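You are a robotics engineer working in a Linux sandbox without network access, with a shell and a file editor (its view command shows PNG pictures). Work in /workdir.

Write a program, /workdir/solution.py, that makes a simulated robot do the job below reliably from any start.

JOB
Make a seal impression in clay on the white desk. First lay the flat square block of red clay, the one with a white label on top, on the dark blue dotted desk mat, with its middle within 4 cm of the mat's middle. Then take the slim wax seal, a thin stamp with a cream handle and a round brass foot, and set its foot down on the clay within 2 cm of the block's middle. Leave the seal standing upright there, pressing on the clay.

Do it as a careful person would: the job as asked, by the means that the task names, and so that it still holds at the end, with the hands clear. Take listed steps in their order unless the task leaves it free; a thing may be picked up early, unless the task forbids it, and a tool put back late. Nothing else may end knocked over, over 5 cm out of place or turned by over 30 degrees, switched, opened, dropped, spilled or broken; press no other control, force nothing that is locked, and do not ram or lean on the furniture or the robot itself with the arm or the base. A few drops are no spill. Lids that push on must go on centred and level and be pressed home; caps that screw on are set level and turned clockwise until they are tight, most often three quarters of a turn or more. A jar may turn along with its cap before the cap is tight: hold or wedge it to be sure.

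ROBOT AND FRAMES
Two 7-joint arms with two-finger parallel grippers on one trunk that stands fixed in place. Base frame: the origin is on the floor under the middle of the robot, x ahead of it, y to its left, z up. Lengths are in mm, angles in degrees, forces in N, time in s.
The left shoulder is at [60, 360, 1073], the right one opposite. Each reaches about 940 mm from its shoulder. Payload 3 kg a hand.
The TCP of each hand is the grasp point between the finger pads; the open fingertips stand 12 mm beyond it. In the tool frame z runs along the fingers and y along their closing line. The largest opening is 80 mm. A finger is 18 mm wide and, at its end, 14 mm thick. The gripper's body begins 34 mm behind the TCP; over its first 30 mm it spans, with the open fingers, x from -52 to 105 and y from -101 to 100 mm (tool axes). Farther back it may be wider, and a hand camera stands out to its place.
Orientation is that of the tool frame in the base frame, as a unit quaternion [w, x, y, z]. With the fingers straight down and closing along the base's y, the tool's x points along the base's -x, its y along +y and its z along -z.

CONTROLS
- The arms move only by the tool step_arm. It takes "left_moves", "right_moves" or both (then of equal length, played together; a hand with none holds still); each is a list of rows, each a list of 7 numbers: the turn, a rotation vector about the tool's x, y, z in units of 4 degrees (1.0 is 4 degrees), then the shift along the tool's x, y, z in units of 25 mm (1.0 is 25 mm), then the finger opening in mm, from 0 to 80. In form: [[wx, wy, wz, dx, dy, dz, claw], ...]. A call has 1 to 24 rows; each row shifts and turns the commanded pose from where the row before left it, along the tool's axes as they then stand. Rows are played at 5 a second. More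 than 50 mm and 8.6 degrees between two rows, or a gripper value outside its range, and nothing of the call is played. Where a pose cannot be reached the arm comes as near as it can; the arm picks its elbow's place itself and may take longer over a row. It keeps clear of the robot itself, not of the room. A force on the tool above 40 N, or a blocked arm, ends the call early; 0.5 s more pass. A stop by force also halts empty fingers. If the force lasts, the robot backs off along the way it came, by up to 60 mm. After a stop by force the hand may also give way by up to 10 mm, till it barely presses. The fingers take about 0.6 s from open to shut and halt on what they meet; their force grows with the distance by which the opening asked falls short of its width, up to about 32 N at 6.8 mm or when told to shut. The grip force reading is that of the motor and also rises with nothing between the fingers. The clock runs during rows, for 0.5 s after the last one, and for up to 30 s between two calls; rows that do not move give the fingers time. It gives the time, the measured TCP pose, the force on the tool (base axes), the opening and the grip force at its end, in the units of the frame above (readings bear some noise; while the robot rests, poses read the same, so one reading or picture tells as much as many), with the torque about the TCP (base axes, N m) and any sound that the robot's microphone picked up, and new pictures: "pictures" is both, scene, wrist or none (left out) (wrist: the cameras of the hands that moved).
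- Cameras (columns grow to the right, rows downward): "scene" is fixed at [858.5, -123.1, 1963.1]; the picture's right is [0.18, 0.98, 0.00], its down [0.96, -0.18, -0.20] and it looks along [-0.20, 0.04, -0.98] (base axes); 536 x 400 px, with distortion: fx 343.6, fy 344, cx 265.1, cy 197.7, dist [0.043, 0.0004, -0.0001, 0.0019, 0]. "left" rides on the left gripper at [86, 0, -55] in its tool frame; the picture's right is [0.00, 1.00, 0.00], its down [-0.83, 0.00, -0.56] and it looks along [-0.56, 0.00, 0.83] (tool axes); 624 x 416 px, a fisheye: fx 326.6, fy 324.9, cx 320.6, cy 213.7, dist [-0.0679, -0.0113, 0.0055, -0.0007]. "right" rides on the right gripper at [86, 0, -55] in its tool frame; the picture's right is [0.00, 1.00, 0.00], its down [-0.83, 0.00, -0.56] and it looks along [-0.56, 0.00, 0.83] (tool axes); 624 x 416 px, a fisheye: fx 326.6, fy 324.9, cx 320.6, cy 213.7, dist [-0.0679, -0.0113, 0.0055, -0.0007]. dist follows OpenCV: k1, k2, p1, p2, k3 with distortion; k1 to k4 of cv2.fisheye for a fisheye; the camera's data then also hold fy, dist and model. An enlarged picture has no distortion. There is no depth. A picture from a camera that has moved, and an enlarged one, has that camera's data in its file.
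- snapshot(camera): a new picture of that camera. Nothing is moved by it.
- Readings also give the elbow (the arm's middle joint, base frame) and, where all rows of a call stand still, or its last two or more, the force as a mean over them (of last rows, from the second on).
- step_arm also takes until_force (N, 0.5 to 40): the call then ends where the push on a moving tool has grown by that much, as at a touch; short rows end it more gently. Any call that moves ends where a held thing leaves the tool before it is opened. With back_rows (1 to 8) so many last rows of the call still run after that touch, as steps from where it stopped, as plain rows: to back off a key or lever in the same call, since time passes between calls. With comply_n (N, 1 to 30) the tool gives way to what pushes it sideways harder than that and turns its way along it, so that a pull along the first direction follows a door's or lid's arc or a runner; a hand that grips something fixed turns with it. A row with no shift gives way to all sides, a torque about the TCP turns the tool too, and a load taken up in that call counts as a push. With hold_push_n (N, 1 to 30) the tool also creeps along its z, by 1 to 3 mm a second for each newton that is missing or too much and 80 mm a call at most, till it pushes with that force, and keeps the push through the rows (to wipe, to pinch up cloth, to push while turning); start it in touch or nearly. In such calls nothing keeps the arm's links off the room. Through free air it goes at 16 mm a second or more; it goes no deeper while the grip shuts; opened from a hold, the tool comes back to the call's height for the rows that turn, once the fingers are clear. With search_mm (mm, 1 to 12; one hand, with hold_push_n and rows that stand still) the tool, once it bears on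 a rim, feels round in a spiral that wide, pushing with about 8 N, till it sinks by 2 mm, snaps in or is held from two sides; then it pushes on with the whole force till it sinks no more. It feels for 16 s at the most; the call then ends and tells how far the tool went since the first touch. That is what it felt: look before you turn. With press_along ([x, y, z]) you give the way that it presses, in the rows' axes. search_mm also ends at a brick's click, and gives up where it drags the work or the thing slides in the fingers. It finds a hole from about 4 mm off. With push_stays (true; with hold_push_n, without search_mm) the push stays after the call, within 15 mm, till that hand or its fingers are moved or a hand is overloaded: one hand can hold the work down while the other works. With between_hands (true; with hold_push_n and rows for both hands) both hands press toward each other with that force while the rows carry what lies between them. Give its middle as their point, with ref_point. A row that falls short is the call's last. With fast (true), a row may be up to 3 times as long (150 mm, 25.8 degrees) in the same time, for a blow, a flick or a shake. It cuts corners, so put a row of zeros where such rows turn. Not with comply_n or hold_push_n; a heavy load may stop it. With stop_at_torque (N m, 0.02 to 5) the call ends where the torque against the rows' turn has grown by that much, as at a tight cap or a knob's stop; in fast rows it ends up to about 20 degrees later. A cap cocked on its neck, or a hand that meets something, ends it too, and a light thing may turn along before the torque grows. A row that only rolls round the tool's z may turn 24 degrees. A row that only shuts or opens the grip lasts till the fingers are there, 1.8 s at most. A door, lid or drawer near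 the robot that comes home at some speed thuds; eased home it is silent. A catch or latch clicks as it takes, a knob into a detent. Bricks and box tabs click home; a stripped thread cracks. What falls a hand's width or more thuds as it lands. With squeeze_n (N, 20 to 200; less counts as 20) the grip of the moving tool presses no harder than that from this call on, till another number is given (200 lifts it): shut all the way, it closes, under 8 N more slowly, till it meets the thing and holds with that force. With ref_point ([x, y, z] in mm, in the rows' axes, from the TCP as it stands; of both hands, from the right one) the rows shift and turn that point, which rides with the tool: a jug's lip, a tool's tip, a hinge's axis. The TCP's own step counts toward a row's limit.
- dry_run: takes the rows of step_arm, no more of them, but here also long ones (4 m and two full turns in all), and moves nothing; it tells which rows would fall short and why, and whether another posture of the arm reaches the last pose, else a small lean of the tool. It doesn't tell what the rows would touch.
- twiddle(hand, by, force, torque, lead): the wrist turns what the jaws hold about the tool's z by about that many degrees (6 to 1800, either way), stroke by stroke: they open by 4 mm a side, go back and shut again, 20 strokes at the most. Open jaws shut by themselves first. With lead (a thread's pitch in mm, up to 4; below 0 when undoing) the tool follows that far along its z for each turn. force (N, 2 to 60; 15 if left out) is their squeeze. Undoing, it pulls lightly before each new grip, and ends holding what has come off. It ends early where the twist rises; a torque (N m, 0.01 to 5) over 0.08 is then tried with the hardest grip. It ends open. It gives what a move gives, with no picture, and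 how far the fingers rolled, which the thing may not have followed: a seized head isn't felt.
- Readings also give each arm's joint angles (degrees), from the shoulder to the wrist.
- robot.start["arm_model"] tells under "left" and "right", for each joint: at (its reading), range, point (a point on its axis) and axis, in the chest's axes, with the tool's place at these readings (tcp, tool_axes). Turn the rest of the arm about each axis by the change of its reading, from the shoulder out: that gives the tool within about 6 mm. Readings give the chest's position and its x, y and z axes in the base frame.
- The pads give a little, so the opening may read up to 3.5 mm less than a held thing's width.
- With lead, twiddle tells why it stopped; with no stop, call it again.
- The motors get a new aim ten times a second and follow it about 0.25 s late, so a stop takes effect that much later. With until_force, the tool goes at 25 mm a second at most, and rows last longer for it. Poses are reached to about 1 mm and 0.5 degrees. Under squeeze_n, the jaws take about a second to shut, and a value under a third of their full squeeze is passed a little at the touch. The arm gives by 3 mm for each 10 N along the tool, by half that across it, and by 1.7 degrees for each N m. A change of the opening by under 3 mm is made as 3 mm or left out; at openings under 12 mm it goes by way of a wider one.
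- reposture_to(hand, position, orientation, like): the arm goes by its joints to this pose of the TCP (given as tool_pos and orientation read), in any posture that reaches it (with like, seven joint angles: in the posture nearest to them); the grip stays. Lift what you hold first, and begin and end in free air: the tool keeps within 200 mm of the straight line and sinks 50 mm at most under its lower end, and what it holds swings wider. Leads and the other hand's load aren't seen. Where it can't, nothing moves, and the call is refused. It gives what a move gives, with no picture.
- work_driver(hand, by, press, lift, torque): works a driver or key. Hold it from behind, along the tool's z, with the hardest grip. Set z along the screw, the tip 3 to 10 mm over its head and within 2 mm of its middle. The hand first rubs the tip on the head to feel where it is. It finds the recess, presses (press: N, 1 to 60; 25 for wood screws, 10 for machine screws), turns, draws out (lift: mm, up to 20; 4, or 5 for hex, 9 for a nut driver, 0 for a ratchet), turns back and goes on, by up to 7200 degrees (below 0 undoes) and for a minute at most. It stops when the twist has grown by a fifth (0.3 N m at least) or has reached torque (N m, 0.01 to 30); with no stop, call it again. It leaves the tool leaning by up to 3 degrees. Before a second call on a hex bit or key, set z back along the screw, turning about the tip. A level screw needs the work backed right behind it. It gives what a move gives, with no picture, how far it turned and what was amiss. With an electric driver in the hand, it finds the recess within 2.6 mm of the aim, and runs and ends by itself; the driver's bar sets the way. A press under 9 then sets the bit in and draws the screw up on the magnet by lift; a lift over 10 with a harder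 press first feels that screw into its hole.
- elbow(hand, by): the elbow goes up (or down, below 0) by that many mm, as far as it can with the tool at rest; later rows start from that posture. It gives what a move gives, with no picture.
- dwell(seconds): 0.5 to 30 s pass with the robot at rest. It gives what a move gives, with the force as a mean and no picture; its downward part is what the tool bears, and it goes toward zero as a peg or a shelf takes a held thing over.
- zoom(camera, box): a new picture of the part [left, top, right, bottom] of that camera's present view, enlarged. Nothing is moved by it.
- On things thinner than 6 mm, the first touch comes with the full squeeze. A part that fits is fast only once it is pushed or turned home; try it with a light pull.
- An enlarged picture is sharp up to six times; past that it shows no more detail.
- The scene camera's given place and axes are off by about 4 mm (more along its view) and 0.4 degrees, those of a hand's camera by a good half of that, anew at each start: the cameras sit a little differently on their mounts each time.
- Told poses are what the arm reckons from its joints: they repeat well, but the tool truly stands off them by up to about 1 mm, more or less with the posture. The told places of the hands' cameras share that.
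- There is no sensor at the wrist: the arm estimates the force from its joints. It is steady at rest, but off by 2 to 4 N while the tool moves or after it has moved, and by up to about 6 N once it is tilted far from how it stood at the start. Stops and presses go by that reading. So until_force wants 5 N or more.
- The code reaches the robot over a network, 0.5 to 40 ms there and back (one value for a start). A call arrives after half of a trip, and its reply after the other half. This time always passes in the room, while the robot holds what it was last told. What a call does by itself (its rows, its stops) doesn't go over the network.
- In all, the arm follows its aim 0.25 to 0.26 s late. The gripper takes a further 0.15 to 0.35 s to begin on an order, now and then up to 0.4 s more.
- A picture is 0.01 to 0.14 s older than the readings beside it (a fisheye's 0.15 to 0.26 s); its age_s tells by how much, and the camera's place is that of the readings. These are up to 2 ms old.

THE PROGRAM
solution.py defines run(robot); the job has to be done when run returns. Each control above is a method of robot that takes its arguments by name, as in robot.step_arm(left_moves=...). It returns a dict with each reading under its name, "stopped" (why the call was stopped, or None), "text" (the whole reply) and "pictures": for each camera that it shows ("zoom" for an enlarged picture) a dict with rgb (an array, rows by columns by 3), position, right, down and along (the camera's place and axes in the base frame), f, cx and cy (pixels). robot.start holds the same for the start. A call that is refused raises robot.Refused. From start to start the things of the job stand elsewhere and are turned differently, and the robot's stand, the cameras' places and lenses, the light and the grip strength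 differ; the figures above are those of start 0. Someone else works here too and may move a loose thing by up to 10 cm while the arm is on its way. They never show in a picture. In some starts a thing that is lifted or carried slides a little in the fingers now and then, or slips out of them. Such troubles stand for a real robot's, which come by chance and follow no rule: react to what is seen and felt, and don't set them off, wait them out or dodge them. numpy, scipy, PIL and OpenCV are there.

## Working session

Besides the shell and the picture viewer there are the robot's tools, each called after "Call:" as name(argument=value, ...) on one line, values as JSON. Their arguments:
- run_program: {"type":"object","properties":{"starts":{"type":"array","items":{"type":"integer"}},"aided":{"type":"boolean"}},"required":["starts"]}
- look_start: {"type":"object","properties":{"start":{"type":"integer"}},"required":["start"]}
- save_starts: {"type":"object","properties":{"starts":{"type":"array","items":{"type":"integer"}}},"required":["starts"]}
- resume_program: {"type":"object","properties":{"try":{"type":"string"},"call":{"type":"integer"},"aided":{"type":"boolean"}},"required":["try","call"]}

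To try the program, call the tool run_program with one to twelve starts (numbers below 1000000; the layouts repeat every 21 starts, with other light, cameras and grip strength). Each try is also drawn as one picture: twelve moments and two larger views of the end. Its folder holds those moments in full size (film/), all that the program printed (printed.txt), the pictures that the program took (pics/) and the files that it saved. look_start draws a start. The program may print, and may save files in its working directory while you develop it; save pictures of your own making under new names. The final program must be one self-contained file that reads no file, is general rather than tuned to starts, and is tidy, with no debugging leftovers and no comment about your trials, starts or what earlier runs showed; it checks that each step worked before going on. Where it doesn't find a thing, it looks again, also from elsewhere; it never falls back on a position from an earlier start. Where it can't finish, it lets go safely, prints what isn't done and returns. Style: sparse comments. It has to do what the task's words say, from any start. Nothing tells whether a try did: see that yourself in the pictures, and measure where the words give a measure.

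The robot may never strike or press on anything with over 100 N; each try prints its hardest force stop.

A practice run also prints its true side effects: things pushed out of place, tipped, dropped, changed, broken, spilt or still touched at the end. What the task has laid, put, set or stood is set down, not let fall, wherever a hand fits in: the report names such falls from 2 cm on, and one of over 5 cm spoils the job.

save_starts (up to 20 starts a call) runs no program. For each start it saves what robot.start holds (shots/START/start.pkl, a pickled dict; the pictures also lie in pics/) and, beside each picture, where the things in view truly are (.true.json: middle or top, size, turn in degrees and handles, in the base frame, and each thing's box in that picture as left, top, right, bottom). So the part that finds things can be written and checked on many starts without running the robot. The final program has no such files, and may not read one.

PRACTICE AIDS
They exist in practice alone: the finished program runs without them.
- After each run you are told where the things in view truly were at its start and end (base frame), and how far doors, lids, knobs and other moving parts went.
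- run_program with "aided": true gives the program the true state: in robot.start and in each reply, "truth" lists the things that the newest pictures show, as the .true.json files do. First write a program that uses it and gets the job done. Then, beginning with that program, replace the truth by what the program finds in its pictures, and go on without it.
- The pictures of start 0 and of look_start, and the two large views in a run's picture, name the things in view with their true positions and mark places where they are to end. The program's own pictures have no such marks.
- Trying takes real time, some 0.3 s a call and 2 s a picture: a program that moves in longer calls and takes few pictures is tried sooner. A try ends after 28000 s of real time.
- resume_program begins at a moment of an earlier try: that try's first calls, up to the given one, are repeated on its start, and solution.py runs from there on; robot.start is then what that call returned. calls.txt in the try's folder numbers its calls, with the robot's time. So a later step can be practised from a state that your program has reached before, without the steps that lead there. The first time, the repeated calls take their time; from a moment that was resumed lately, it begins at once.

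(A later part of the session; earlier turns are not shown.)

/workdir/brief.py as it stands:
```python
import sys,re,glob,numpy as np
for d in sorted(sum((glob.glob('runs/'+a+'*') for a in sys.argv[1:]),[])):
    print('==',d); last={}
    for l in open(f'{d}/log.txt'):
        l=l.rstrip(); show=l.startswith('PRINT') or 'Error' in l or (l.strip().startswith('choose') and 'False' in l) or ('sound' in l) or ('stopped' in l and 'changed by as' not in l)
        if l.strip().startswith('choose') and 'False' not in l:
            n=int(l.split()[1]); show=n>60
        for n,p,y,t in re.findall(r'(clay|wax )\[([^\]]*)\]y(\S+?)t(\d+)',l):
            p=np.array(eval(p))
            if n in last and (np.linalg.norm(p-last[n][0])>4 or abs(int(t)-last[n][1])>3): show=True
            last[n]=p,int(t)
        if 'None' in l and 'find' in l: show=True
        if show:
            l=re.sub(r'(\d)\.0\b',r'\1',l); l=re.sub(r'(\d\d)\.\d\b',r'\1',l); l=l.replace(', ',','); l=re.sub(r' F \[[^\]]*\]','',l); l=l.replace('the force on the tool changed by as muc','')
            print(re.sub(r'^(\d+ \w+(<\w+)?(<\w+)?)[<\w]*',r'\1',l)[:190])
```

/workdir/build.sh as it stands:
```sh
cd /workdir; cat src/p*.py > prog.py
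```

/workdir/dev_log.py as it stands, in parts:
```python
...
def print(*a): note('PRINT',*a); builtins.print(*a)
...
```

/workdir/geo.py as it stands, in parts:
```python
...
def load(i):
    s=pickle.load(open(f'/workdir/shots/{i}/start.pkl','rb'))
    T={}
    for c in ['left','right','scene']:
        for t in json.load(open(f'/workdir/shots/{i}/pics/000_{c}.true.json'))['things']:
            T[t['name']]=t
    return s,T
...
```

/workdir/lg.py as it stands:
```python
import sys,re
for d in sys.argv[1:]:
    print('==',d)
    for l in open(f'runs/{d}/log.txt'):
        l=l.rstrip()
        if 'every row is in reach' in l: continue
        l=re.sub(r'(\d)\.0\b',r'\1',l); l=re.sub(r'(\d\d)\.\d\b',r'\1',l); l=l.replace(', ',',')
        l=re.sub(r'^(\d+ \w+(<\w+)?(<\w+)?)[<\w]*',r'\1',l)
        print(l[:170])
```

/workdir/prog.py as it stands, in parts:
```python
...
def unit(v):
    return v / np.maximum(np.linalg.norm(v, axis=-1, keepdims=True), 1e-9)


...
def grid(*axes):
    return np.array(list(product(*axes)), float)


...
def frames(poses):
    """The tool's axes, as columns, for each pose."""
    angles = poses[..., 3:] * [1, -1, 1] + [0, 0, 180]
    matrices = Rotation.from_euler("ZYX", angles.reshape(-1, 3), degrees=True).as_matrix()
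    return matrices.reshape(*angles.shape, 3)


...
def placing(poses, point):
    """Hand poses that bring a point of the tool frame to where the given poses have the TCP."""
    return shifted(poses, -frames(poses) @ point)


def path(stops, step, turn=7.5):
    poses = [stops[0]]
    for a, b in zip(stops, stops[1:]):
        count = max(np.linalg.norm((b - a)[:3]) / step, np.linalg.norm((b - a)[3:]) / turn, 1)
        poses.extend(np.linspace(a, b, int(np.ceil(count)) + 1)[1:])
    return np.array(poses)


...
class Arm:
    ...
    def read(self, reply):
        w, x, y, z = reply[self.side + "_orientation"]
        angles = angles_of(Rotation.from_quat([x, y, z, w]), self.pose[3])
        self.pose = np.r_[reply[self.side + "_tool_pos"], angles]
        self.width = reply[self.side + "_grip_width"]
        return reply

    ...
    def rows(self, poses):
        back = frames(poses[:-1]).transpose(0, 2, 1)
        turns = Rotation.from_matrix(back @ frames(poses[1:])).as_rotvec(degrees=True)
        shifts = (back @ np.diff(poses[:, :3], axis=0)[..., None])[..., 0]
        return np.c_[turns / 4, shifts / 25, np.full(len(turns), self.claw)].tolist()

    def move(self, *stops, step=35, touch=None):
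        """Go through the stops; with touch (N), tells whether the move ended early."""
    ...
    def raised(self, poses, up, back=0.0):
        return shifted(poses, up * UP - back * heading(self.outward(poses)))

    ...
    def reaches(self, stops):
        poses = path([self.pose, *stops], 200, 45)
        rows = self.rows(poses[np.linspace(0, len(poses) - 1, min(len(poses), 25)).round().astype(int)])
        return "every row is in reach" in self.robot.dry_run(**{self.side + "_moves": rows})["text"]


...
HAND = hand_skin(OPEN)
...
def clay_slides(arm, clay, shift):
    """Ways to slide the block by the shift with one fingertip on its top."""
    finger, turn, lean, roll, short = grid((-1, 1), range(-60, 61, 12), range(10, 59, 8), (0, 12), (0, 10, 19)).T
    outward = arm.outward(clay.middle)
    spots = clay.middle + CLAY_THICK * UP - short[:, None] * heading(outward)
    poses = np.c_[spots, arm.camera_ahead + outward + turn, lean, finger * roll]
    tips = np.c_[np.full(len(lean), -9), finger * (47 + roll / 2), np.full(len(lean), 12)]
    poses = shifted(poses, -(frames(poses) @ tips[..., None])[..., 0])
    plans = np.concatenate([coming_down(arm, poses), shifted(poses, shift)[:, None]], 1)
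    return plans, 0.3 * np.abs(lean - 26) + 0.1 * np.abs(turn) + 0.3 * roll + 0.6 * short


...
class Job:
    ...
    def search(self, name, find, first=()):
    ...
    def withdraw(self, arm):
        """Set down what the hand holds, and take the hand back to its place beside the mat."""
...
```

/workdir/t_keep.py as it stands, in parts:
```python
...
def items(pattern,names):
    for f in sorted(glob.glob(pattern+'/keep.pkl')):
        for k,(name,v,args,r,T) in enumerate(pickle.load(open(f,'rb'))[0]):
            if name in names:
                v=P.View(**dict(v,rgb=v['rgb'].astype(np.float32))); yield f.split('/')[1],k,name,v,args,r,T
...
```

View /workdir/runs/018_start1/pics/042_right.png

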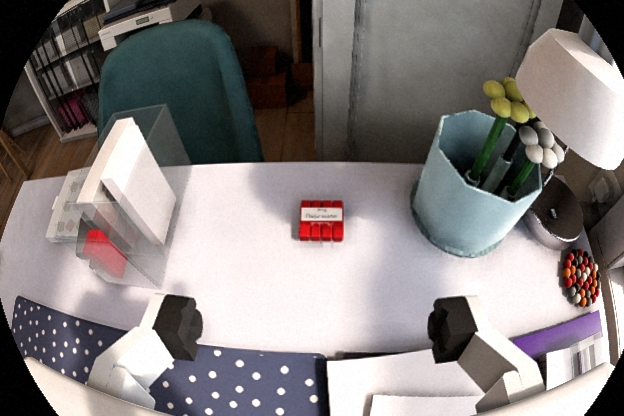

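```bash
cd /workdir; cat plot.py; cat t_room.py; ls view | head -50; cat reach.py | head -80
```

```text
import numpy as np, cv2
def colour(h):
    return np.array([(90,90,90),(255,120,0),(0,200,0),(0,255,255),(0,0,255),(255,0,255),(255,255,255)],np.uint8)[np.digitize(h,[8,14,45,100,180,250])]
def plan(pts,m,title,s=1.4):
    im=np.zeros((int(650/s),int(800/s),3),np.uint8)
    for x in range(-100,501,100): cv2.line(im,(0,int((500-x)/s)),(999,int((500-x)/s)),(35,35,35))
    for y in range(-700,101,100): cv2.line(im,(int((100-y)/s),0),(int((100-y)/s),999),(35,35,35))
    pts=pts[np.argsort(pts[:,2])]; q=pts-[m[0],m[1],750]
    r=((500-q[:,0])/s).astype(int); c=((100-q[:,1])/s).astype(int); ok=(r>0)&(r<im.shape[0]-1)&(c>0)&(c<im.shape[1]-1)&(q[:,2]>-15)
    for a in(0,1):
        for b in(0,1): im[r[ok]+a,c[ok]+b]=colour(q[ok,2])
    cv2.putText(im,title,(3,14),0,0.45,(0,255,255),1); return im
def sheet(ims,n,out='view/m.png'):
    ims=list(ims)
    while len(ims)%n: ims.append(ims[0]*0)
    cv2.imwrite(out,np.vstack([np.hstack(ims[i:i+n]) for i in range(0,len(ims),n)]))
from geo import *
import prog as P, time, pickle, plot,sys
out={}; ims=[]
for f in sorted(glob.glob('runs/008*/survey.pkl')):
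    raw,T=pickle.load(open(f,'rb')); vs=[P.View(**w) for w in raw]; run=f.split('/')[1]
    t=time.time(); c=np.array(T['clay block']['centre']); m=np.array(T['dotted desk mat']['centre'])
    mat=P.Slab(np.r_[m[:2],750.]+[5,-5,0],0.); clay=P.find_clay(vs[0],mat)
    pts=P.obstacle_points(vs,mat,clay); out[run]=(pts,clay,mat,T); t1=time.time(); room=P.Room(pts)
    print(run,len(pts),round(t1-t,1),round(time.time()-t1,1),(clay.middle-c).round(1)); ims.append(plot.plan(pts,m,run))
plot.sheet(ims,3); pickle.dump(out,open('view/pts.pkl','wb'))
a.png
b.png
m.png
m0.png
m1.png
m2.png
o.png
pts.pkl
sw.png
from geo import *
from scipy.spatial.transform import Rotation as Rot
def wrist(p,z,S):
    c=p-207*z; d=S-c; d=d-z*(d@z); w=c+88*d/np.linalg.norm(d); return w
S=np.array([60,-360,1073.])
for i in range(21):
    s,T=load(i); c=np.array(T['clay block']['centre']); yaw=T['clay block']['yaw']
    rad=np.degrees(np.arctan2(*(c-S)[1::-1]))
    out=[]
    a0=(yaw-rad+45)%90-45
    for a in (a0,a0-90*np.sign(a0)):
      o=[]
      for mis,off in((0,0),(0,10),(10,10),(15,14)):
        h=np.radians(rad+np.sign(a)*max(abs(a)-mis,0)); u=np.array([np.cos(h),np.sin(h),0])
        best=None
        for t in np.arange(0,70,1.):
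            z=u*np.sin(np.radians(t))-[0,0,np.cos(np.radians(t))]
            p=c-u*off; p[2]=750+2+12*np.cos(np.radians(t))+9*np.sin(np.radians(t))
            if np.linalg.norm(wrist(p,z,S)-S)<=712: best=t;break
        o.append(best)
      out.append((round(a),o))
    print(i,c[:2],round(np.linalg.norm(c-S)),out)
S=np.array([60,360,1073.])
for i in range(21):
    s,T=load(i); c=np.array(T['wax seal']['centre']); c[2]=812
    u=c-S;u[2]=0;u/=np.linalg.norm(u)
    for t in np.arange(0,70,1.):
        z=u*np.sin(np.radians(t))-[0,0,np.cos(np.radians(t))]
        if np.linalg.norm(wrist(c,z,S)-S)<=712: break
    print(i,c,t,end=' | ')
```

```bash
cd /workdir; cat > t_dist.py <<'E'
import glob,re,numpy as np
from geo import load
S=np.array([60,-360.])
print('layout radii',[ (i,round(np.linalg.norm(np.array(load(i)[1]['clay block']['centre'][:2])-S))) for i in range(21)])
for f in sorted(glob.glob('runs/*/log.txt')):
    last=None; ev=[]
    for l in open(f):
        m=re.search(r'clay\[([^\]]*)\]',l)
        if m:
            p=np.array(eval(m.group(1)))
            if last is not None and np.linalg.norm(p-last)>25 and ('close_in' in l or 'take' in l or 'survey' in l): ev.append((l.split()[1][:20],last[:2].tolist(),(p-last)[:2].round().tolist(),round(np.linalg.norm(last[:2]-S)),round(np.linalg.norm(p[:2]-S))))
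            last=p
    print(f.split('/')[1],ev)
E
python t_dist.py
```

```text
layout radii [(0, 812), (1, 857), (2, 812), (3, 866), (4, 774), (5, 864), (6, 838), (7, 825), (8, 856), (9, 781), (10, 812), (11, 789), (12, 799), (13, 847), (14, 836), (15, 782), (16, 841), (17, 781), (18, 869), (19, 824), (20, 799)]
005_start10 []
005_start11 []
005_start12 []
005_start13 []
005_start2 []
005_start3 []
005_start4 []
005_start5 []
005_start6 []
005_start7 []
005_start8 []
005_start9 []
006_start2 []
007_start1 []
007_start14 []
007_start17 []
007_start18 []
007_start2 []
007_start8 []
009_start1 []
010_start18 []
010_start4 []
010_start7 []
011_start0 []
011_start10 []
011_start13 []
011_start8 []
015_start0 []
015_start12 [('move<close_in<lay_cl', [859.0, -383.0], [-27.0, -53.0], 799, 776)]
015_start13 []
015_start17 []
016_start1 []
016_start5 [('move<close_in<lay_cl', [923.0, -395.0], [30.0, 51.0], 864, 893), ('look<close_in<lay_cl', [953.0, -344.0], [20.0, 34.0], 893, 914)]
016_start9 [('move<close_in<lay_cl', [840.0, -388.0], [3.0, -50.0], 781, 787)]
017_start1 []
017_start5 []
017_start9 []
018_start1 [('move<close_in<lay_cl', [917.0, -340.0], [83.0, -17.0], 857, 940)]
018_start5 []
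018_start9 [('move<close_in<lay_cl', [840.0, -388.0], [24.0, -75.0], 781, 811)]
```

```bash
cd /workdir; python -c "
import pickle,numpy as np
s=pickle.load(open('shots/1/start.pkl','rb'))
m=s['arm_model']['right']
print(m if not isinstance(m,dict) else {k:v for k,v in m.items()})
print(s['chest position'])
"; grep -h "dry" runs/*/log.txt | head -0; grep -h "reaches" runs/*/log.txt | grep -v "every row" | cut -c1-260 | head
```

```text
{'at': [4.16, -6.83, 3.12, 129.64, 0.44, 57.19, 7.02], 'range': [[-164.0, 164.0], [-99.0, 99.0], [-164.0, 164.0], [6.0, 174.0], [-164.0, 164.0], [-33.0, 179.0], [-209.0, 119.0]], 'point': [[60.0, -360.0, 0.0], [60.0, -360.0, 0.0], [22.5, -362.7, 313.8], [103.8, -352.3, 323.6], [468.4, -306.8, 184.8], [468.4, -306.8, 184.8], [555.7, -296.0, 77.8]], 'axis': [[0.0, 0.0, 1.0], [-0.0725, 0.9974, 0.0], [-0.1186, -0.0086, 0.9929], [-0.1263, 0.992, -0.0065], [0.8341, 0.1027, -0.542], [-0.1222, 0.9925, 0.0], [-0.0001, 0.0, -1.0]], 'slides': [False, False, False, False, False, False, False], 'tcp': [555.7, -296.0, -22.2], 'tool_axes': [[-1.0, 0.0, 0.0001], [0.0, 1.0, 0.0], [-0.0001, 0.0, -1.0]]}
[-0.0, -0.1, 1072.9]
84 reaches<choose<choose<carry_seal<move_seal<move_seal right hand would fall short: row 14, 15, 16, 17, 18, 19, 20, 21, 22, 23, 24 (row 14: joint 5 at its end (1 is at the shoulder); short by 3.0 mm and 3.0 degrees; another posture of the arm reaches the 
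85 reaches<choose<choose<carry_seal<move_seal<move_seal right hand would fall short: row 18, 19, 20, 21, 22, 23, 24 (row 18: joint 1, 5 at its end (1 is at the shoulder); short by 10.0 mm and 0.0 degrees; another posture of the arm reaches the last pose)
86 reaches<choose<choose<carry_seal<move_seal<move_seal right hand would fall short: row 19, 20, 21, 22, 23, 24 (row 19: joint 1, 5 at its end (1 is at the shoulder); short by 11.0 mm and 0.0 degrees; another posture of the arm reaches the last pose)
87 reaches<choose<choose<carry_seal<move_seal<move_seal right hand would fall short: row 16, 17, 18, 19, 20, 21, 22, 23, 24 (row 16: joint 1, 5 at its end (1 is at the shoulder); short by 19.0 mm and 1.0 degrees; another posture of the arm reaches the last
112 reaches<choose<choose<carry_seal<move_seal<move_seal right hand would fall short: row 15, 16, 17, 18, 19, 20, 21, 22, 23, 24 (row 15: joint 1, 5 at its end (1 is at the shoulder); short by 3.0 mm and 4.0 degrees; another posture of the arm reaches the l
113 reaches<choose<choose<carry_seal<move_seal<move_seal right hand would fall short: row 20, 21, 22, 23, 24 (row 20: joint 1, 5 at its end (1 is at the shoulder); short by 19.0 mm and 0.0 degrees; another posture of the arm reaches the last pose)
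114 reaches<choose<choose<carry_seal<move_seal<move_seal right hand would fall short: row 18, 19, 20, 21, 22, 23, 24 (row 18: joint 1, 5 at its end (1 is at the shoulder); short by 10.0 mm and 0.0 degrees; another posture of the arm reaches the last pose)
115 reaches<choose<choose<carry_seal<move_seal<move_seal right hand would fall short: row 15, 16, 17, 18, 19, 20, 21, 22, 23, 24 (row 15: joint 1, 2, 5 at its end (1 is at the shoulder); short by 10.0 mm and 8.0 degrees; another posture of the arm reaches t
134 reaches<choose<choose<carry_seal<move_seal<move_seal right hand would fall short: row 14, 15, 16, 17, 18, 19, 20, 21, 22, 23, 24 (row 14: joint 2, 5 at its end (1 is at the shoulder); short by 7.0 mm and 8.0 degrees; no clear posture reaches the last po
135 reaches<choose<choose<carry_seal<move_seal<move_seal right hand would fall short: row 14, 15, 16, 17, 18, 19, 20, 21, 22, 23, 24 (row 14: joint 1, 5 at its end (1 is at the shoulder); short by 5.0 mm and 6.0 degrees; another posture of the arm reaches t
```

```bash
cd /workdir; cat > dev_reach.py <<'E'
def stretch(arm,poses):
    along = frames(poses)[..., 2]
    home = arm.shoulder - (poses[..., :3] - 207 * along)
    wrist = 88 * unit(home - along * (home * along).sum(-1, keepdims=True))
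    return np.linalg.norm(home - wrist, axis=-1)
def run(robot):
    job=Job(robot); arm=job.arms[1]; job.withdraw(arm)
    arm.move(np.r_[arm.pose[:3],360,0,0]); arm.move(np.array([800,-300,900,360,40,0.]))
    for finger,turn,lean,roll in[(1,0,46,0),(1,24,50,0),(1,-24,50,0),(1,-24,58,0),(-1,24,58,0),(-1,24,50,0),(-1,36,58,0),(1,-36,58,0),(1,-24,58,12),(1,-24,58,-12)]:
        def pose(x):
            p=np.array([x,-300,775,360+turn,lean,roll*finger]); return placing(p,np.array([-9,finger*47,12.]))
        lo,hi=900,1020
        for _ in range(7):
            m=(lo+hi)/2
            if arm.reaches([arm.raised(pose(m),38,10),pose(m)]): lo=m
            else: hi=m
        poses=path([arm.pose,arm.raised(pose(hi),38,10),pose(hi)],200,45)
        print(finger,turn,lean,roll,round(lo),stretch(arm,pose(lo)).round(1),robot.dry_run(right_moves=arm.rows(poses))['text'][:230])
    finger,turn,lean,roll=1,24,50,0
    for x in(950,965,975,980,985,990,995):
        p=placing(np.array([x,-300,790,360+turn,lean,0]),np.array([-9,47,12.]))
        try: arm.move(p,step=12)
        except Setback as e: print(e)
        r=robot.dwell(seconds=0.5)
        print(x,stretch(arm,p).round(1),(arm.pose-p).round(1),r['right_joint angles'],r['right_ft_force'])
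E
sh build.sh; cat prog.py dev_reach.py > solution.py
```

```text
(no output)
```

Call:
run_program(starts=[1], aided=true)

```text
start 1: the program crashed; ended at 13 s after 5 calls; force stops 0; side effects: none; picture: runs/019_start1/film.png
truly, at the start (base frame, mm): clay block middle [917.0, -340.0, 758.0], turned 90.0 degrees; dotted desk mat middle [683.0, -75.0, 751.0], turned 180.0 degrees; wax seal middle [816.0, 348.0, 790.0], turned -174.0 degrees; note pad middle [670.0, -460.0, 774.0], turned 171.0 degrees; order pad middle [690.0, -468.0, 766.0], turned -176.0 degrees; spiral sketchbook middle [685.0, -470.0, 756.0], turned 177.0 degrees; staple box middle [920.0, -70.0, 794.0], turned 180.0 degrees; binder clip middle [983.0, 111.0, 756.0], turned -157.0 degrees; binder clip middle [985.0, 81.0, 756.0], turned 158.0 degrees; stapler arm middle [983.0, -16.0, 792.0], turned to -0.0 degrees (shut 0.0, open 6.0)
truly, at the end (base frame, mm): clay block middle [917.0, -340.0, 758.0], turned 90.0 degrees; dotted desk mat middle [683.0, -75.0, 751.0], turned 180.0 degrees; wax seal middle [816.0, 348.0, 790.0], turned -174.0 degrees; note pad middle [670.0, -460.0, 774.0], turned 171.0 degrees; order pad middle [690.0, -468.0, 766.0], turned -176.0 degrees; spiral sketchbook middle [685.0, -470.0, 756.0], turned 177.0 degrees; staple box middle [920.0, -70.0, 794.0], turned 180.0 degrees; spiral diary middle [680.0, -700.0, 775.0], turned 176.0 degrees; fineliner middle [689.0, -705.0, 791.0], turned -177.0 degrees; pen case lid middle [690.0, -719.0, 805.0], turned to -0.0 degrees (shut 0.0, open 110.0); card folder middle [690.0, -700.0, 758.0], turned -178.0 degrees; fineliner middle [690.0, -720.0, 791.0], turned -177.0 degrees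; pen case middle [690.0, -720.0, 793.0], turned -177.0 degrees; binder clip middle [983.0, 111.0, 756.0], turned -157.0 degrees; fineliner middle [691.0, -735.0, 791.0], turned -177.0 degrees; binder clip middle [985.0, 81.0, 756.0], turned 158.0 degrees
truly, parts that move: stapler arm turns from 0 (shut) to 6 (open) degrees: -0 at the start, -0 to -0 on the way, -0 at the end; pen case lid turns from 0 (shut) to 110 (open) degrees: -0 at the start, -0 to -0 on the way, -0 at the end
Traceback (most recent call last):
  File "solution.py", line 1085, in run
    arm.move(np.r_[arm.pose[:3],360,0,0]); arm.move(np.array([800,-300,900,360,40,0.]))
                                           ~~~~~~~~^^^^^^^^^^^^^^^^^^^^^^^^^^^^^^^^^^^^
  File "solution.py", line 461, in move
    raise Stuck(f"the {self.side} arm fell short")
<run_path>.Stuck: the right arm fell short
```

```bash
cd /workdir; cat runs/019_start1/calls.txt | cut -c1-400; cat runs/019_start1/printed.txt | head -20
```

```text
1 2.0 s step_arm
2 7.4 s step_arm
3 11.1 s step_arm
4 12.6 s step_arm
5 13.3 s step_arm
Traceback (most recent call last):
  File "solution.py", line 1085, in run
    arm.move(np.r_[arm.pose[:3],360,0,0]); arm.move(np.array([800,-300,900,360,40,0.]))
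                                           ~~~~~~~~^^^^^^^^^^^^^^^^^^^^^^^^^^^^^^^^^^^^
  File "solution.py", line 461, in move
    raise Stuck(f"the {self.side} arm fell short")
<run_path>.Stuck: the right arm fell short
```

View /workdir/runs/019_start1/film.png

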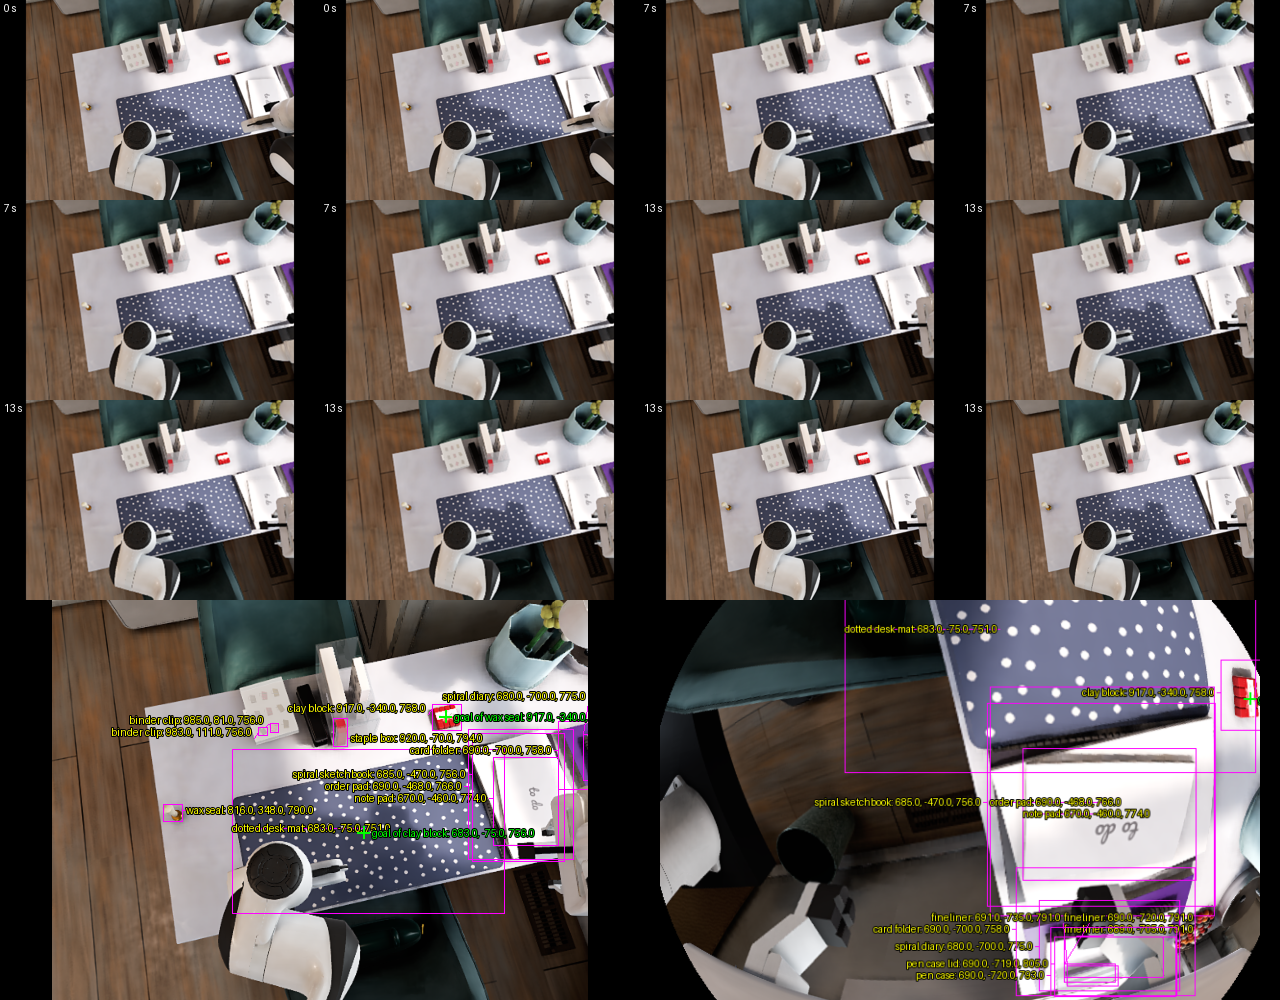

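```bash
cd /workdir; sed -i 's/def path(stops, step, turn=7.5):/def path(stops, step, turn=7):/' src/p3_arm.py; sh build.sh; cat prog.py dev_reach.py > solution.py
```

```text
(no output)
```

Call:
run_program(starts=[1], aided=true)

```text
start 1: the program ran to its end; ended at 29 s after 98 calls; force stops 0; side effects: none; picture: runs/020_start1/film.png
truly, at the start (base frame, mm): clay block middle [917.0, -340.0, 758.0], turned 90.0 degrees; dotted desk mat middle [683.0, -75.0, 751.0], turned 180.0 degrees; wax seal middle [816.0, 348.0, 790.0], turned -174.0 degrees; note pad middle [670.0, -460.0, 774.0], turned 171.0 degrees; order pad middle [690.0, -468.0, 766.0], turned -176.0 degrees; spiral sketchbook middle [685.0, -470.0, 756.0], turned 177.0 degrees; staple box middle [920.0, -70.0, 794.0], turned 180.0 degrees; binder clip middle [983.0, 111.0, 756.0], turned -157.0 degrees; binder clip middle [985.0, 81.0, 756.0], turned 158.0 degrees; stapler arm middle [983.0, -16.0, 792.0], turned to -0.0 degrees (shut 0.0, open 6.0)
truly, at the end (base frame, mm): clay block middle [917.0, -340.0, 758.0], turned 90.0 degrees; dotted desk mat middle [683.0, -75.0, 751.0], turned 180.0 degrees; wax seal middle [816.0, 348.0, 790.0], turned -174.0 degrees; sticker pack middle [1000.0, -130.0, 830.0], turned 180.0 degrees; clear organiser middle [1000.0, -100.0, 817.0], turned -180.0 degrees; staple box middle [920.0, -70.0, 794.0], turned 180.0 degrees; envelope pack middle [1024.0, -73.0, 815.0], turned -180.0 degrees; stapler arm middle [983.0, -16.0, 792.0], turned to -0.0 degrees (shut 0.0, open 6.0); stapler middle [990.0, -15.0, 765.0], turned -84.0 degrees; flower pen middle [1005.0, -535.0, 872.0], turned -180.0 degrees; pen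 holder middle [1025.0, -560.0, 812.0], turned 180.0 degrees; binder clip middle [988.0, 51.0, 756.0], turned 174.0 degrees; binder clip middle [1033.0, 55.0, 756.0], turned -160.0 degrees; order pad middle [690.0, -468.0, 766.0], turned -176.0 degrees; flower pen middle [985.0, -585.0, 855.0], turned -180.0 degrees; binder clip middle [1077.0, 59.0, 756.0], turned -176.0 degrees
truly, parts that move: stapler arm turns from 0 (shut) to 6 (open) degrees: -0 at the start, -0 to -0 on the way, -0 at the end; pen case lid turns from 0 (shut) to 110 (open) degrees: -0 at the start, -0 to -0 on the way, -0 at the end
es the last pose from here)
1 24 50 0 977 719.8 right hand would fall short: row 2 (row 2: joint 7 at its end (1 is at the shoulder); short by 5.0 mm and 0.0 degrees; no clear posture reaches the last pose from here)
1 -24 50 0 934 720.8 right hand would fall short: row 2 (row 2: the arm is stretched; short by 4.0 mm and 0.0 degrees; no clear posture reaches the last pose from here)
1 -24 58 0 938 720.7 right hand would fall short: row 2 (row 2: joint 2 at its end (1 is at the shoulder); short by 5.0 mm and 0.0 degrees; no clear posture reaches the last pose from here)
-1 24 58 0 926 700.5 right hand would fall short: row 2 (row 2: joint 2, 7 at its end (1 is at the shoulder); short by 5.0 mm and 0.0 degrees; another posture of the arm reaches the last pose)
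-1 24 50 0 938 715.6 right hand would fall short: row 2 (row 2: joint 2, 7 at its end (1 is at the shoulder); short by 5.0 mm and 0.0 degrees; another posture of the arm reaches the last pose)
-1 36 58 0 900 689.6 right hand would fall short: row 1, 2 (row 1: joint 2, 7 at its end (1 is at the shoulder); short by 8.0 mm and 2.0 degrees; another posture of the arm reaches the last pose)
1 -36 58 0 919 721.2 right hand would fall short: row 2 (row 2: joint 2 at its end (1 is at the shoulder); short by 5.0 mm and 0.0 degrees; no clear posture reaches the last pose from here)
1 -24 58 12 952 720.5 right hand would fall short: row 2 (row 2: joint 2 at its end (1 is at the shoulder); short by 5.0 mm and 0.0 degrees; no clear posture reaches the last pose from here)
1 -24 58 -12 914 720.5 right hand would fall short: row 2 (row 2: joint 2 at its end (1 is at the shoulder); short by 4.0 mm and 0.0 degrees; no clear posture reaches the last pose from here)
950 689.9 [ 1.3 -1.2  0.7  0.2  0.2 -0.2] [-14.8, 80.9, 35.2, 57.7, -26.6, 3.3, -199.5] [0.6, 0.5, 1.5]
965 704.3 [-0.1  0.2  0.9  0.2  0.2 -0.2] [-12.6, 85.3, 37.7, 48.8, -25.9, 7.6, -202.6] [-0.8, 0.0, 1.7]
975 713.9 [-0.2  0.1 -1.7 -0.3 -0.2  0.5] [-9.9, 89.7, 40.2, 39.3, -24.6, 12.6, -206.1] [-0.8, 0.6, 1.8]
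980 718.7 [-0.3  0.3  1.3  0.2  0.3 -0.3] [-7.0, 93.2, 41.9, 31.1, -23.1, 15.8, -209.3] [0.2, -0.1, 2.3]
985 723.5 [-5.2  0.   1.3  0.2  0.3 -0.3] [-7.0, 93.2, 41.9, 31.1, -23.1, 15.9, -209.3] [0.5, 0.0, 2.3]
990 728.3 [-10.2   0.    1.3   0.2   0.3  -0.3] [-7.0, 93.2, 41.9, 31.1, -23.1, 15.9, -209.3] [0.3, 0.0, 2.2]
the right arm fell short
995 733.1 [-14.7  -0.8   1.1   0.2   0.3  -0.3] [-6.1, 95.6, 45.5, 26.7, -26.4, 18.0, -209.6] [1.2, -0.7, 2.3]
```

```bash
cd /workdir; cat > t_far.py <<'E'
import numpy as np, prog as P
from prog import *
S=np.array([60,-360,1073.])
def stretch(poses):
    along = frames(poses)[..., 2]
    home = S - (poses[..., :3] - 207 * along)
    wrist = 88 * unit(home - along * (home * along).sum(-1, keepdims=True))
    return np.linalg.norm(home - wrist, axis=-1)
G=grid(range(-60,61,6),range(10,75,4),range(-60,61,6))
poses=np.c_[np.zeros((len(G),3)),360+G[:,0],G[:,1],G[:,2]]
F=frames(poses); res=[]
for finger in(1,-1):
    tips=grid((-9,9),(40*finger,54*finger),(12,))
    w=tips@F.transpose(0,2,1); k=w[...,2].argmin(1); c=w[np.arange(len(G)),k]
    other=HAND[~((HAND[:,1]*finger>30)&(HAND[:,2]>-17))]
    low=(other@F.transpose(0,2,1))[...,2].min(1)-c[:,2]
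    lo=np.full(len(G),800.);hi=lo+250
    for _ in range(12):
        m=(lo+hi)/2; p=poses.copy(); p[:,:3]=np.c_[S[0]+m,np.full(len(m),S[1]),np.full(len(m),766)]-c
        ok=stretch(p)<719; lo=np.where(ok,m,lo); hi=np.where(ok,hi,m)
    for lim in(0,-8,-12):
        o=np.argsort(-np.where(low>=lim,lo,0))[:4]
        print(finger,lim,[(G[i].tolist(),round(lo[i]),round(low[i]),tips[k[i]].tolist()) for i in o])
E
python t_far.py
```

```text
1 0 [([12.0, 54.0, 18.0], 922, 1, [-9.0, 54.0, 12.0]), ([6.0, 54.0, 24.0], 922, 2, [-9.0, 54.0, 12.0]), ([18.0, 54.0, 18.0], 922, 1, [-9.0, 54.0, 12.0]), ([24.0, 50.0, 6.0], 921, 3, [-9.0, 54.0, 12.0])]
1 -8 [([30.0, 58.0, 6.0], 927, -8, [-9.0, 54.0, 12.0]), ([24.0, 58.0, 6.0], 926, -8, [-9.0, 54.0, 12.0]), ([24.0, 58.0, 12.0], 926, -6, [-9.0, 54.0, 12.0]), ([18.0, 58.0, 12.0], 925, -6, [-9.0, 54.0, 12.0])]
1 -12 [([24.0, 62.0, 12.0], 928, -11, [-9.0, 54.0, 12.0]), ([18.0, 62.0, 12.0], 927, -11, [-9.0, 54.0, 12.0]), ([-12.0, 62.0, 42.0], 927, -11, [-9.0, 54.0, 12.0]), ([18.0, 62.0, 18.0], 927, -10, [-9.0, 54.0, 12.0])]
-1 0 [([-12.0, 54.0, -18.0], 922, 1, [-9.0, -54.0, 12.0]), ([-6.0, 54.0, -24.0], 922, 2, [-9.0, -54.0, 12.0]), ([-18.0, 54.0, -18.0], 922, 1, [-9.0, -54.0, 12.0]), ([-30.0, 50.0, -6.0], 921, 3, [-9.0, -54.0, 12.0])]
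-1 -8 [([-30.0, 58.0, -6.0], 927, -8, [-9.0, -54.0, 12.0]), ([-24.0, 58.0, -6.0], 926, -8, [-9.0, -54.0, 12.0]), ([-24.0, 58.0, -12.0], 926, -6, [-9.0, -54.0, 12.0]), ([-36.0, 54.0, 0.0], 926, -5, [-9.0, -54.0, 12.0])]
-1 -12 [([-24.0, 62.0, -12.0], 928, -11, [-9.0, -54.0, 12.0]), ([-36.0, 58.0, 0.0], 928, -10, [-9.0, -54.0, 12.0]), ([-18.0, 62.0, -12.0], 927, -11, [-9.0, -54.0, 12.0]), ([12.0, 62.0, -42.0], 927, -11, [-9.0, -54.0, 12.0])]
```

```bash
cd /workdir; python - <<'E'
import re
p='src/p5_plans.py'; s=open(p).read()
s=s.replace("""    finger, turn, lean, roll, short = grid((-1, 1), range(-60, 61, 12), range(10, 59, 8), (0, 12), (0, 10, 19)).T
""","""    options = grid((-1, 1), range(-60, 61, 12), range(8, 57, 8), (0, 12), (0, 9, 15, 19, 22))
    finger, turn, lean, roll, short = options.T
""").replace("0.3 * roll + 0.6 * short","0.3 * roll + 0.06 * short ** 2")
open(p,'w').write(s)
p='src/p3_arm.py'; s=open(p).read()
s=s.replace("< 712)","< 718)")
open(p,'w').write(s)
E
sh build.sh; cat prog.py dev_log.py > solution.py; sed -n 25,45p runs/018_start1/calls.txt
```

```text
25 53.0 s step_arm
26 54.8 s step_arm
27 56.4 s step_arm
28 61.2 s step_arm
29 61.2 s snapshot
30 62.2 s step_arm
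31 64.9 s step_arm
32 65.8 s step_arm
33 67.1 s step_arm
34 68.0 s step_arm
35 69.2 s step_arm
36 70.1 s step_arm
37 71.3 s step_arm
38 72.2 s step_arm
39 82.1 s step_arm
40 82.1 s snapshot
41 83.1 s step_arm
42 85.9 s step_arm
43 86.8 s step_arm
44 88.8 s step_arm
45 90.4 s step_arm
```

Call:
resume_program(try="018_start1", call=28, aided=true)

```text
start 1: the program ran to its end; ended at 236 s after 123 calls; force stops 0; side effects: none; picture: runs/021_start1/film.png
truly, at the start (base frame, mm): clay block middle [917.0, -340.0, 758.0], turned 90.0 degrees; dotted desk mat middle [683.0, -75.0, 751.0], turned 180.0 degrees; wax seal middle [816.0, 348.0, 790.0], turned -174.0 degrees; note pad middle [670.0, -460.0, 774.0], turned 171.0 degrees; order pad middle [690.0, -468.0, 766.0], turned -176.0 degrees; spiral sketchbook middle [685.0, -470.0, 756.0], turned 177.0 degrees; staple box middle [920.0, -70.0, 794.0], turned 180.0 degrees; binder clip middle [983.0, 111.0, 756.0], turned -157.0 degrees; binder clip middle [985.0, 81.0, 756.0], turned 158.0 degrees; stapler arm middle [983.0, -16.0, 792.0], turned to -0.0 degrees (shut 0.0, open 6.0)
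truly, at the end (base frame, mm): clay block middle [680.0, -76.0, 761.0], turned 89.0 degrees; dotted desk mat middle [683.0, -75.0, 751.0], turned 180.0 degrees; wax seal middle [681.0, -77.0, 809.0], turned 129.0 degrees; note pad middle [670.0, -460.0, 774.0], turned 171.0 degrees; order pad middle [690.0, -468.0, 766.0], turned -176.0 degrees; spiral sketchbook middle [685.0, -470.0, 756.0], turned 177.0 degrees; spiral diary middle [680.0, -700.0, 775.0], turned 176.0 degrees; fineliner middle [689.0, -705.0, 791.0], turned -177.0 degrees; pen case lid middle [690.0, -719.0, 805.0], turned to -0.0 degrees (shut 0.0, open 110.0)
truly, parts that move: stapler arm turns from 0 (shut) to 6 (open) degrees: -0 at the start, -0 to -0 on the way, -0 at the end; clip case lid turns from 0 (shut) to 110 (open) degrees: -0 at the start, -0 to -0 on the way, -0 at the end; pen case lid turns from 0 (shut) to 110 (open) degrees: -0 at the start, -0 to -0 on the way, -0 at the end; desk lamp power button slides from 0 (shut) to 2 (open) mm: -0 at the start, -0 to -0 on the way, -0 at the end
Done: the seal stands on the clay.
```

```bash
cd /workdir; python brief.py 021; python lg.py 021_start1 | sed -n 16,45p
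```

```text
== runs/021_start1
    choose 693 False 0
    choose 1540 False 7.7
    choose 1540 ([949,-395,786,336,56,-12],[869,-327,786,336,56,-12],13) 0.7
    choose 693 False 0
    choose 1540 False 1.2
    choose 1540 ([948,-395,786,336,56,-12],[867,-327,786,336,56,-12],11) 0.5
27 move<slide<lay_clay 93 r [867,-328,785] [335,56,-11] w 79  clay[919,-289,758]y89.0t0 wax [862,366,762]y110.0t90
    choose 693 ([919,-286,768,359,26,0],[919,-286,768,359,26,0],48) 0.5
    choose 693 ([919,-286,768,358,26,0],[919,-286,768,358,26,0],47) 0.5
    choose 81 ([680,-75,784,358,26,-0.6],[680,-75,784,358,26,-0.6],40) 0.2
42 move<carry<lay_clay 117 r [680,-76,785] [358,26,-0.6] w 55  clay[680,-76,775]y89.0t0 wax [862,366,762]y110.0t90
43 move<feel<lay_clay 119 r [679,-76,771] [358,26,-0.4] w 55 stopped in row 5 (right hand):  clay[679,-76,761]y89.0t0 wax [862,366,762]y110.0t90
    find_seal None 0
67 move<carry<carry_seal 155 l [750,254,801] [53,-9.4,-0.4] w 20  clay[680,-76,761]y89.0t0 wax [763,274,797]y-35.0t90
68 move<carry<carry_seal 158 l [628,127,799] [32,-9.5,-0.3] w 20  clay[680,-76,761]y89.0t0 wax [647,141,795]y-55.0t90
69 move<feel<withdraw 160 l [627,127,768] [32,-9.5,-0.3] w 20 stopped in row 8 (left hand): h clay[680,-76,761]y89.0t0 wax [647,140,765]y-56.0t90
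    find_seal None 0
89 move<carry<carry_seal 189 l [689,162,848] [146,-32,-1.4] w 18  clay[680,-76,761]y89.0t0 wax [691,161,828]y129.0t12
90 move<carry<carry_seal 190 l [678,167,848] [162,-44,-1.7] w 18  clay[680,-76,761]y89.0t0 wax [684,165,829]y146.0t2
91 move<feel<withdraw 192 l [679,167,813] [162,-44,-1.7] w 18 stopped in row 9 (left hand): h clay[680,-76,761]y89.0t0 wax [685,165,793]y146.0t1
    find_seal None 0
111 move<carry<carry_seal 219 l [680,-71,849] [145,-14,-0.3] w 21  clay[680,-76,761]y89.0t0 wax [683,-75,826]y129.0t1
114 move<feel<press 223 l [680,-73,832] [145,-14,-0.3] w 21 stopped in row 6 (left hand): h clay[680,-76,761]y89.0t0 wax [683,-76,809]y129.0t1
PRINT Done: the seal stands on the clay.
11 reaches<choose<choose right hand would fall short: row 2,3,4 (row 2: joint 2,7 at its end (1 is at the shoulder); short by 30 mm and 0 degrees; another posture of the 
12 reaches<choose<choose right hand would fall short: row 3 (row 3: joint 2,7 at its end (1 is at the shoulder); short by 11 mm and 0 degrees; another posture of the arm 
13 reaches<choose<choose right hand would fall short: row 2,3,4 (row 2: joint 2,7 at its end (1 is at the shoulder); short by 29 mm and 0 degrees; another posture of the 
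    choose 1540 False 7.7
14 reaches<choose<choose right hand would fall short: row 2,3,4 (row 2: joint 2,7 at its end (1 is at the shoulder); short by 30 mm and 0 degrees; another posture of the 
15 reaches<choose<choose right hand would fall short: row 3 (row 3: joint 2,7 at its end (1 is at the shoulder); short by 11 mm and 0 degrees; another posture of the arm 
    choose 1540 ([949,-395,786,336,56,-12],[869,-327,786,336,56,-12],13) 0.7
17 move<travel<close_in 81 r [895,-392,885] [336,55,-11] F [2.5,-0.3,1.6] w 79  clay[1000,-357,758]y89.0t0 wax [862,366,762]y110.0t90
18 look<close_in<lay_clay 82 r [894,-392,885] [336,55,-11] F [2.5,-0.3,1.7] w 79  clay[1000,-357,758]y89.0t0 wax [862,366,762]y110.0t90
    find_clay [[1002,-355,750],-1.4] 0
    choose 693 False 0
19 reaches<choose<choose right hand would fall short: row 3,4,5 (row 3: joint 2,7 at its end (1 is at the shoulder); short by 30 mm and 0 degrees; another posture of the 
    choose 1540 False 1.2
20 reaches<choose<choose right hand would fall short: row 3,4,5 (row 3: joint 2,7 at its end (1 is at the shoulder); short by 30 mm and 0 degrees; another posture of the 
    choose 1540 ([948,-395,786,336,56,-12],[867,-327,786,336,56,-12],11) 0.5
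22 move<close_in<lay_clay 85 r [938,-395,825] [336,56,-11] F [2.1,0.2,3.3] w 79  clay[1000,-357,758]y89.0t0 wax [862,366,762]y110.0t90
23 look<close_in<lay_clay 86 r [937,-395,824] [336,55,-11] F [2.5,0.5,3] w 79  clay[1000,-357,758]y89.0t0 wax [862,366,762]y110.0t90
    find_clay [[1002,-355,750],-0.7] 0.1
24 move<slide<lay_clay 87 r [948,-395,797] [336,55,-11] F [1.7,-0.6,2] w 79  clay[1000,-357,758]y89.0t0 wax [862,366,762]y110.0t90
25 move<feel<slide 89 r [948,-395,786] [336,56,-11] F [1.8,-0.5,2.9] w 79 stopped in row 4 (right hand): the force on the tool changed by as muc clay[1000,-356,758]y89.0t
26 move<feel<slide 90 r [948,-395,786] [336,56,-12] F [1,0,3.3] w 79 stopped in row 2 (right hand): the force on the tool changed by as muc clay[1000,-356,758]y89.0t0 wax
27 move<slide<lay_clay 93 r [867,-328,785] [335,56,-11] F [3,-0.3,6.3] w 79  clay[919,-289,758]y89.0t0 wax [862,366,762]y110.0t90
28 move<withdraw 95 r [868,-328,826] [336,56,-12] F [1.9,-0.2,1.1] w 79  clay[918,-289,758]y89.0t0 wax [862,366,762]y110.0t90
29 move<travel<withdraw 99 r [459,-380,989] [336,0.4,0.3] F [1.2,-0.3,-1.2] w 79  clay[918,-289,758]y89.0t0 wax [862,366,762]y110.0t90
30 locate_mat snapshot clay[918,-289,758]y89.0t0 wax [862,366,762]y110.0t90
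    find_mat [[681,-75,750],-1.2] 0.2
    find_clay [[919,-286,750],-0.6] 0.1
    choose 693 ([919,-286,768,359,26,0],[919,-286,768,359,26,0],48) 0.5
32 move<travel<close_in 103 r [863,-291,865] [359,25,-0.4] F [-0.6,-0.4,0.7] w 79  clay[918,-289,758]y89.0t0 wax [862,366,762]y110.0t90
33 look<close_in<lay_clay 104 r [862,-292,865] [359,25,-0.4] F [-0.7,-0.2,0.6] w 79  clay[918,-289,758]y89.0t0 wax [862,366,762]y110.0t90
```

```bash
cd /workdir; python brief.py 018_start5 | cut -c1-170 | sed -n 1,60p
```

```text
== runs/018_start5
    choose 693 ([923,-392,768,364,30,0],[923,-392,768,364,30,0],42) 4.8
    choose 693 ([923,-391,768,364,30,0],[923,-391,768,364,30,0],43) 0.4
22 grip<take<lay_clay 42 r [922,-390,769] [4.5,29,-0] w 55  clay[922,-391,758]y-86.0t0 wax [583,262,790]y-9.0t0
    choose 81 ([634,-125,785,364,29,-0],[634,-125,785,364,29,-0],34) 0.2
24 move<carry<lay_clay 47 r [633,-126,784] [4.5,29,-0.1] w 55  clay[634,-126,773]y-86.0t0 wax [583,262,790]y-9.0t0
25 move<feel<lay_clay 48 r [633,-125,772] [4.5,29,-0] w 55 stopped in row 5 (right hand):  clay[634,-125,761]y-85.0t0 wax [583,262,790]y-9.0t0
    find_seal None 0
49 move<carry<carry_seal 80 l [637,-120,848] [140,-15,-0] w 19  clay[634,-126,761]y-86.0t0 wax [641,-124,825]y-38.0t1
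51 move<carry<press 83 l [631,-122,849] [140,-15,-0.1] w 19  clay[634,-126,761]y-86.0t0 wax [635,-126,826]y-38.0t1
52 move<feel<press 84 l [631,-123,832] [140,-15,-0] w 19 stopped in row 6 (left hand): h clay[634,-126,761]y-86.0t0 wax [635,-126,809]y-38.0t1
63 move<knock<move_seal 104 l [633,-110,842] [139,-0.1,0.1] w 0  clay[634,-126,761]y-86.0t0 wax [646,-86,773]y-1.0t103
PRINT fault injected
    find_seal None 0
83 move<carry<carry_seal 137 l [574,111,785] [186,10,-0.8] w 21  clay[634,-126,761]y-86.0t0 wax [600,113,789]y94.0t103
84 move<feel<withdraw 139 l [574,111,770] [186,10,-0.5] w 21 stopped in row 5 (left hand): h clay[634,-126,761]y-86.0t0 wax [601,113,765]y95.0t90
    find_seal None 0
99 move<close_in<move_seal 157 l [573,114,808] [4.3,45,0.1] w 80  clay[634,-126,761]y-86.0t0 wax [597,30,765]y21.0t90
100 look<close_in<move_seal 158 l [572,114,808] [4.3,45,0.1] w 80  clay[634,-126,761]y-86.0t0 wax [599,17,765]y20.0t90
PRINT Setback: the thing has moved
PRINT Setback: the thing has moved
PRINT Setback: the thing has moved
PRINT Setback: the thing has moved
PRINT Setback: the thing has moved
PRINT Setback: the thing has moved
    find_seal None 0.2
203 move<carry<carry_seal 296 l [574,113,800] [185,-9.9,-0.6] w 19  clay[634,-126,761]y-86.0t0 wax [596,115,797]y95.0t90
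204 move<feel<withdraw 298 l [573,112,768] [185,-10,-0.5] w 19 stopped in row 8 (left hand): h clay[634,-126,761]y-86.0t0 wax [595,114,765]y95.0t90
    find_seal None 0
226 move<carry<carry_seal 330 l [643,108,847] [131,-29,-1.3] w 19  clay[634,-126,761]y-86.0t0 wax [644,110,826]y-137.0t15
227 move<carry<carry_seal 332 l [630,119,849] [157,-44,-1.7] w 19  clay[634,-126,761]y-86.0t0 wax [636,119,828]y-111.0t2
228 move<feel<withdraw 334 l [631,118,827] [157,-44,-1.6] w 19  clay[634,-126,761]y-86.0t0 wax [637,118,806]y-111.0t2
229 move<feel<withdraw 335 l [632,119,822] [157,-43,-1.6] w 19  clay[634,-126,761]y-86.0t0 wax [638,118,802]y-111.0t2
230 move<feel<withdraw 336 l [633,118,814] [157,-43,-2.1] w 19 stopped in row 5 (left hand): h clay[634,-126,761]y-86.0t0 wax [638,118,794]y-111.0t3
    find_seal None 0
251 move<carry<carry_seal 363 l [635,-120,848] [140,-15,-0.2] w 20  clay[634,-126,761]y-86.0t0 wax [637,-121,824]y-127.0t1
253 move<carry<press 365 l [633,-124,848] [140,-14,-0.4] w 20  clay[634,-126,761]y-86.0t0 wax [634,-125,824]y-127.0t1
254 move<feel<press 367 l [633,-125,832] [140,-14,-0.3] w 20 stopped in row 5 (left hand): h clay[634,-126,761]y-86.0t0 wax [634,-126,809]y-127.0t1
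PRINT Done: the seal stands on the clay.
```

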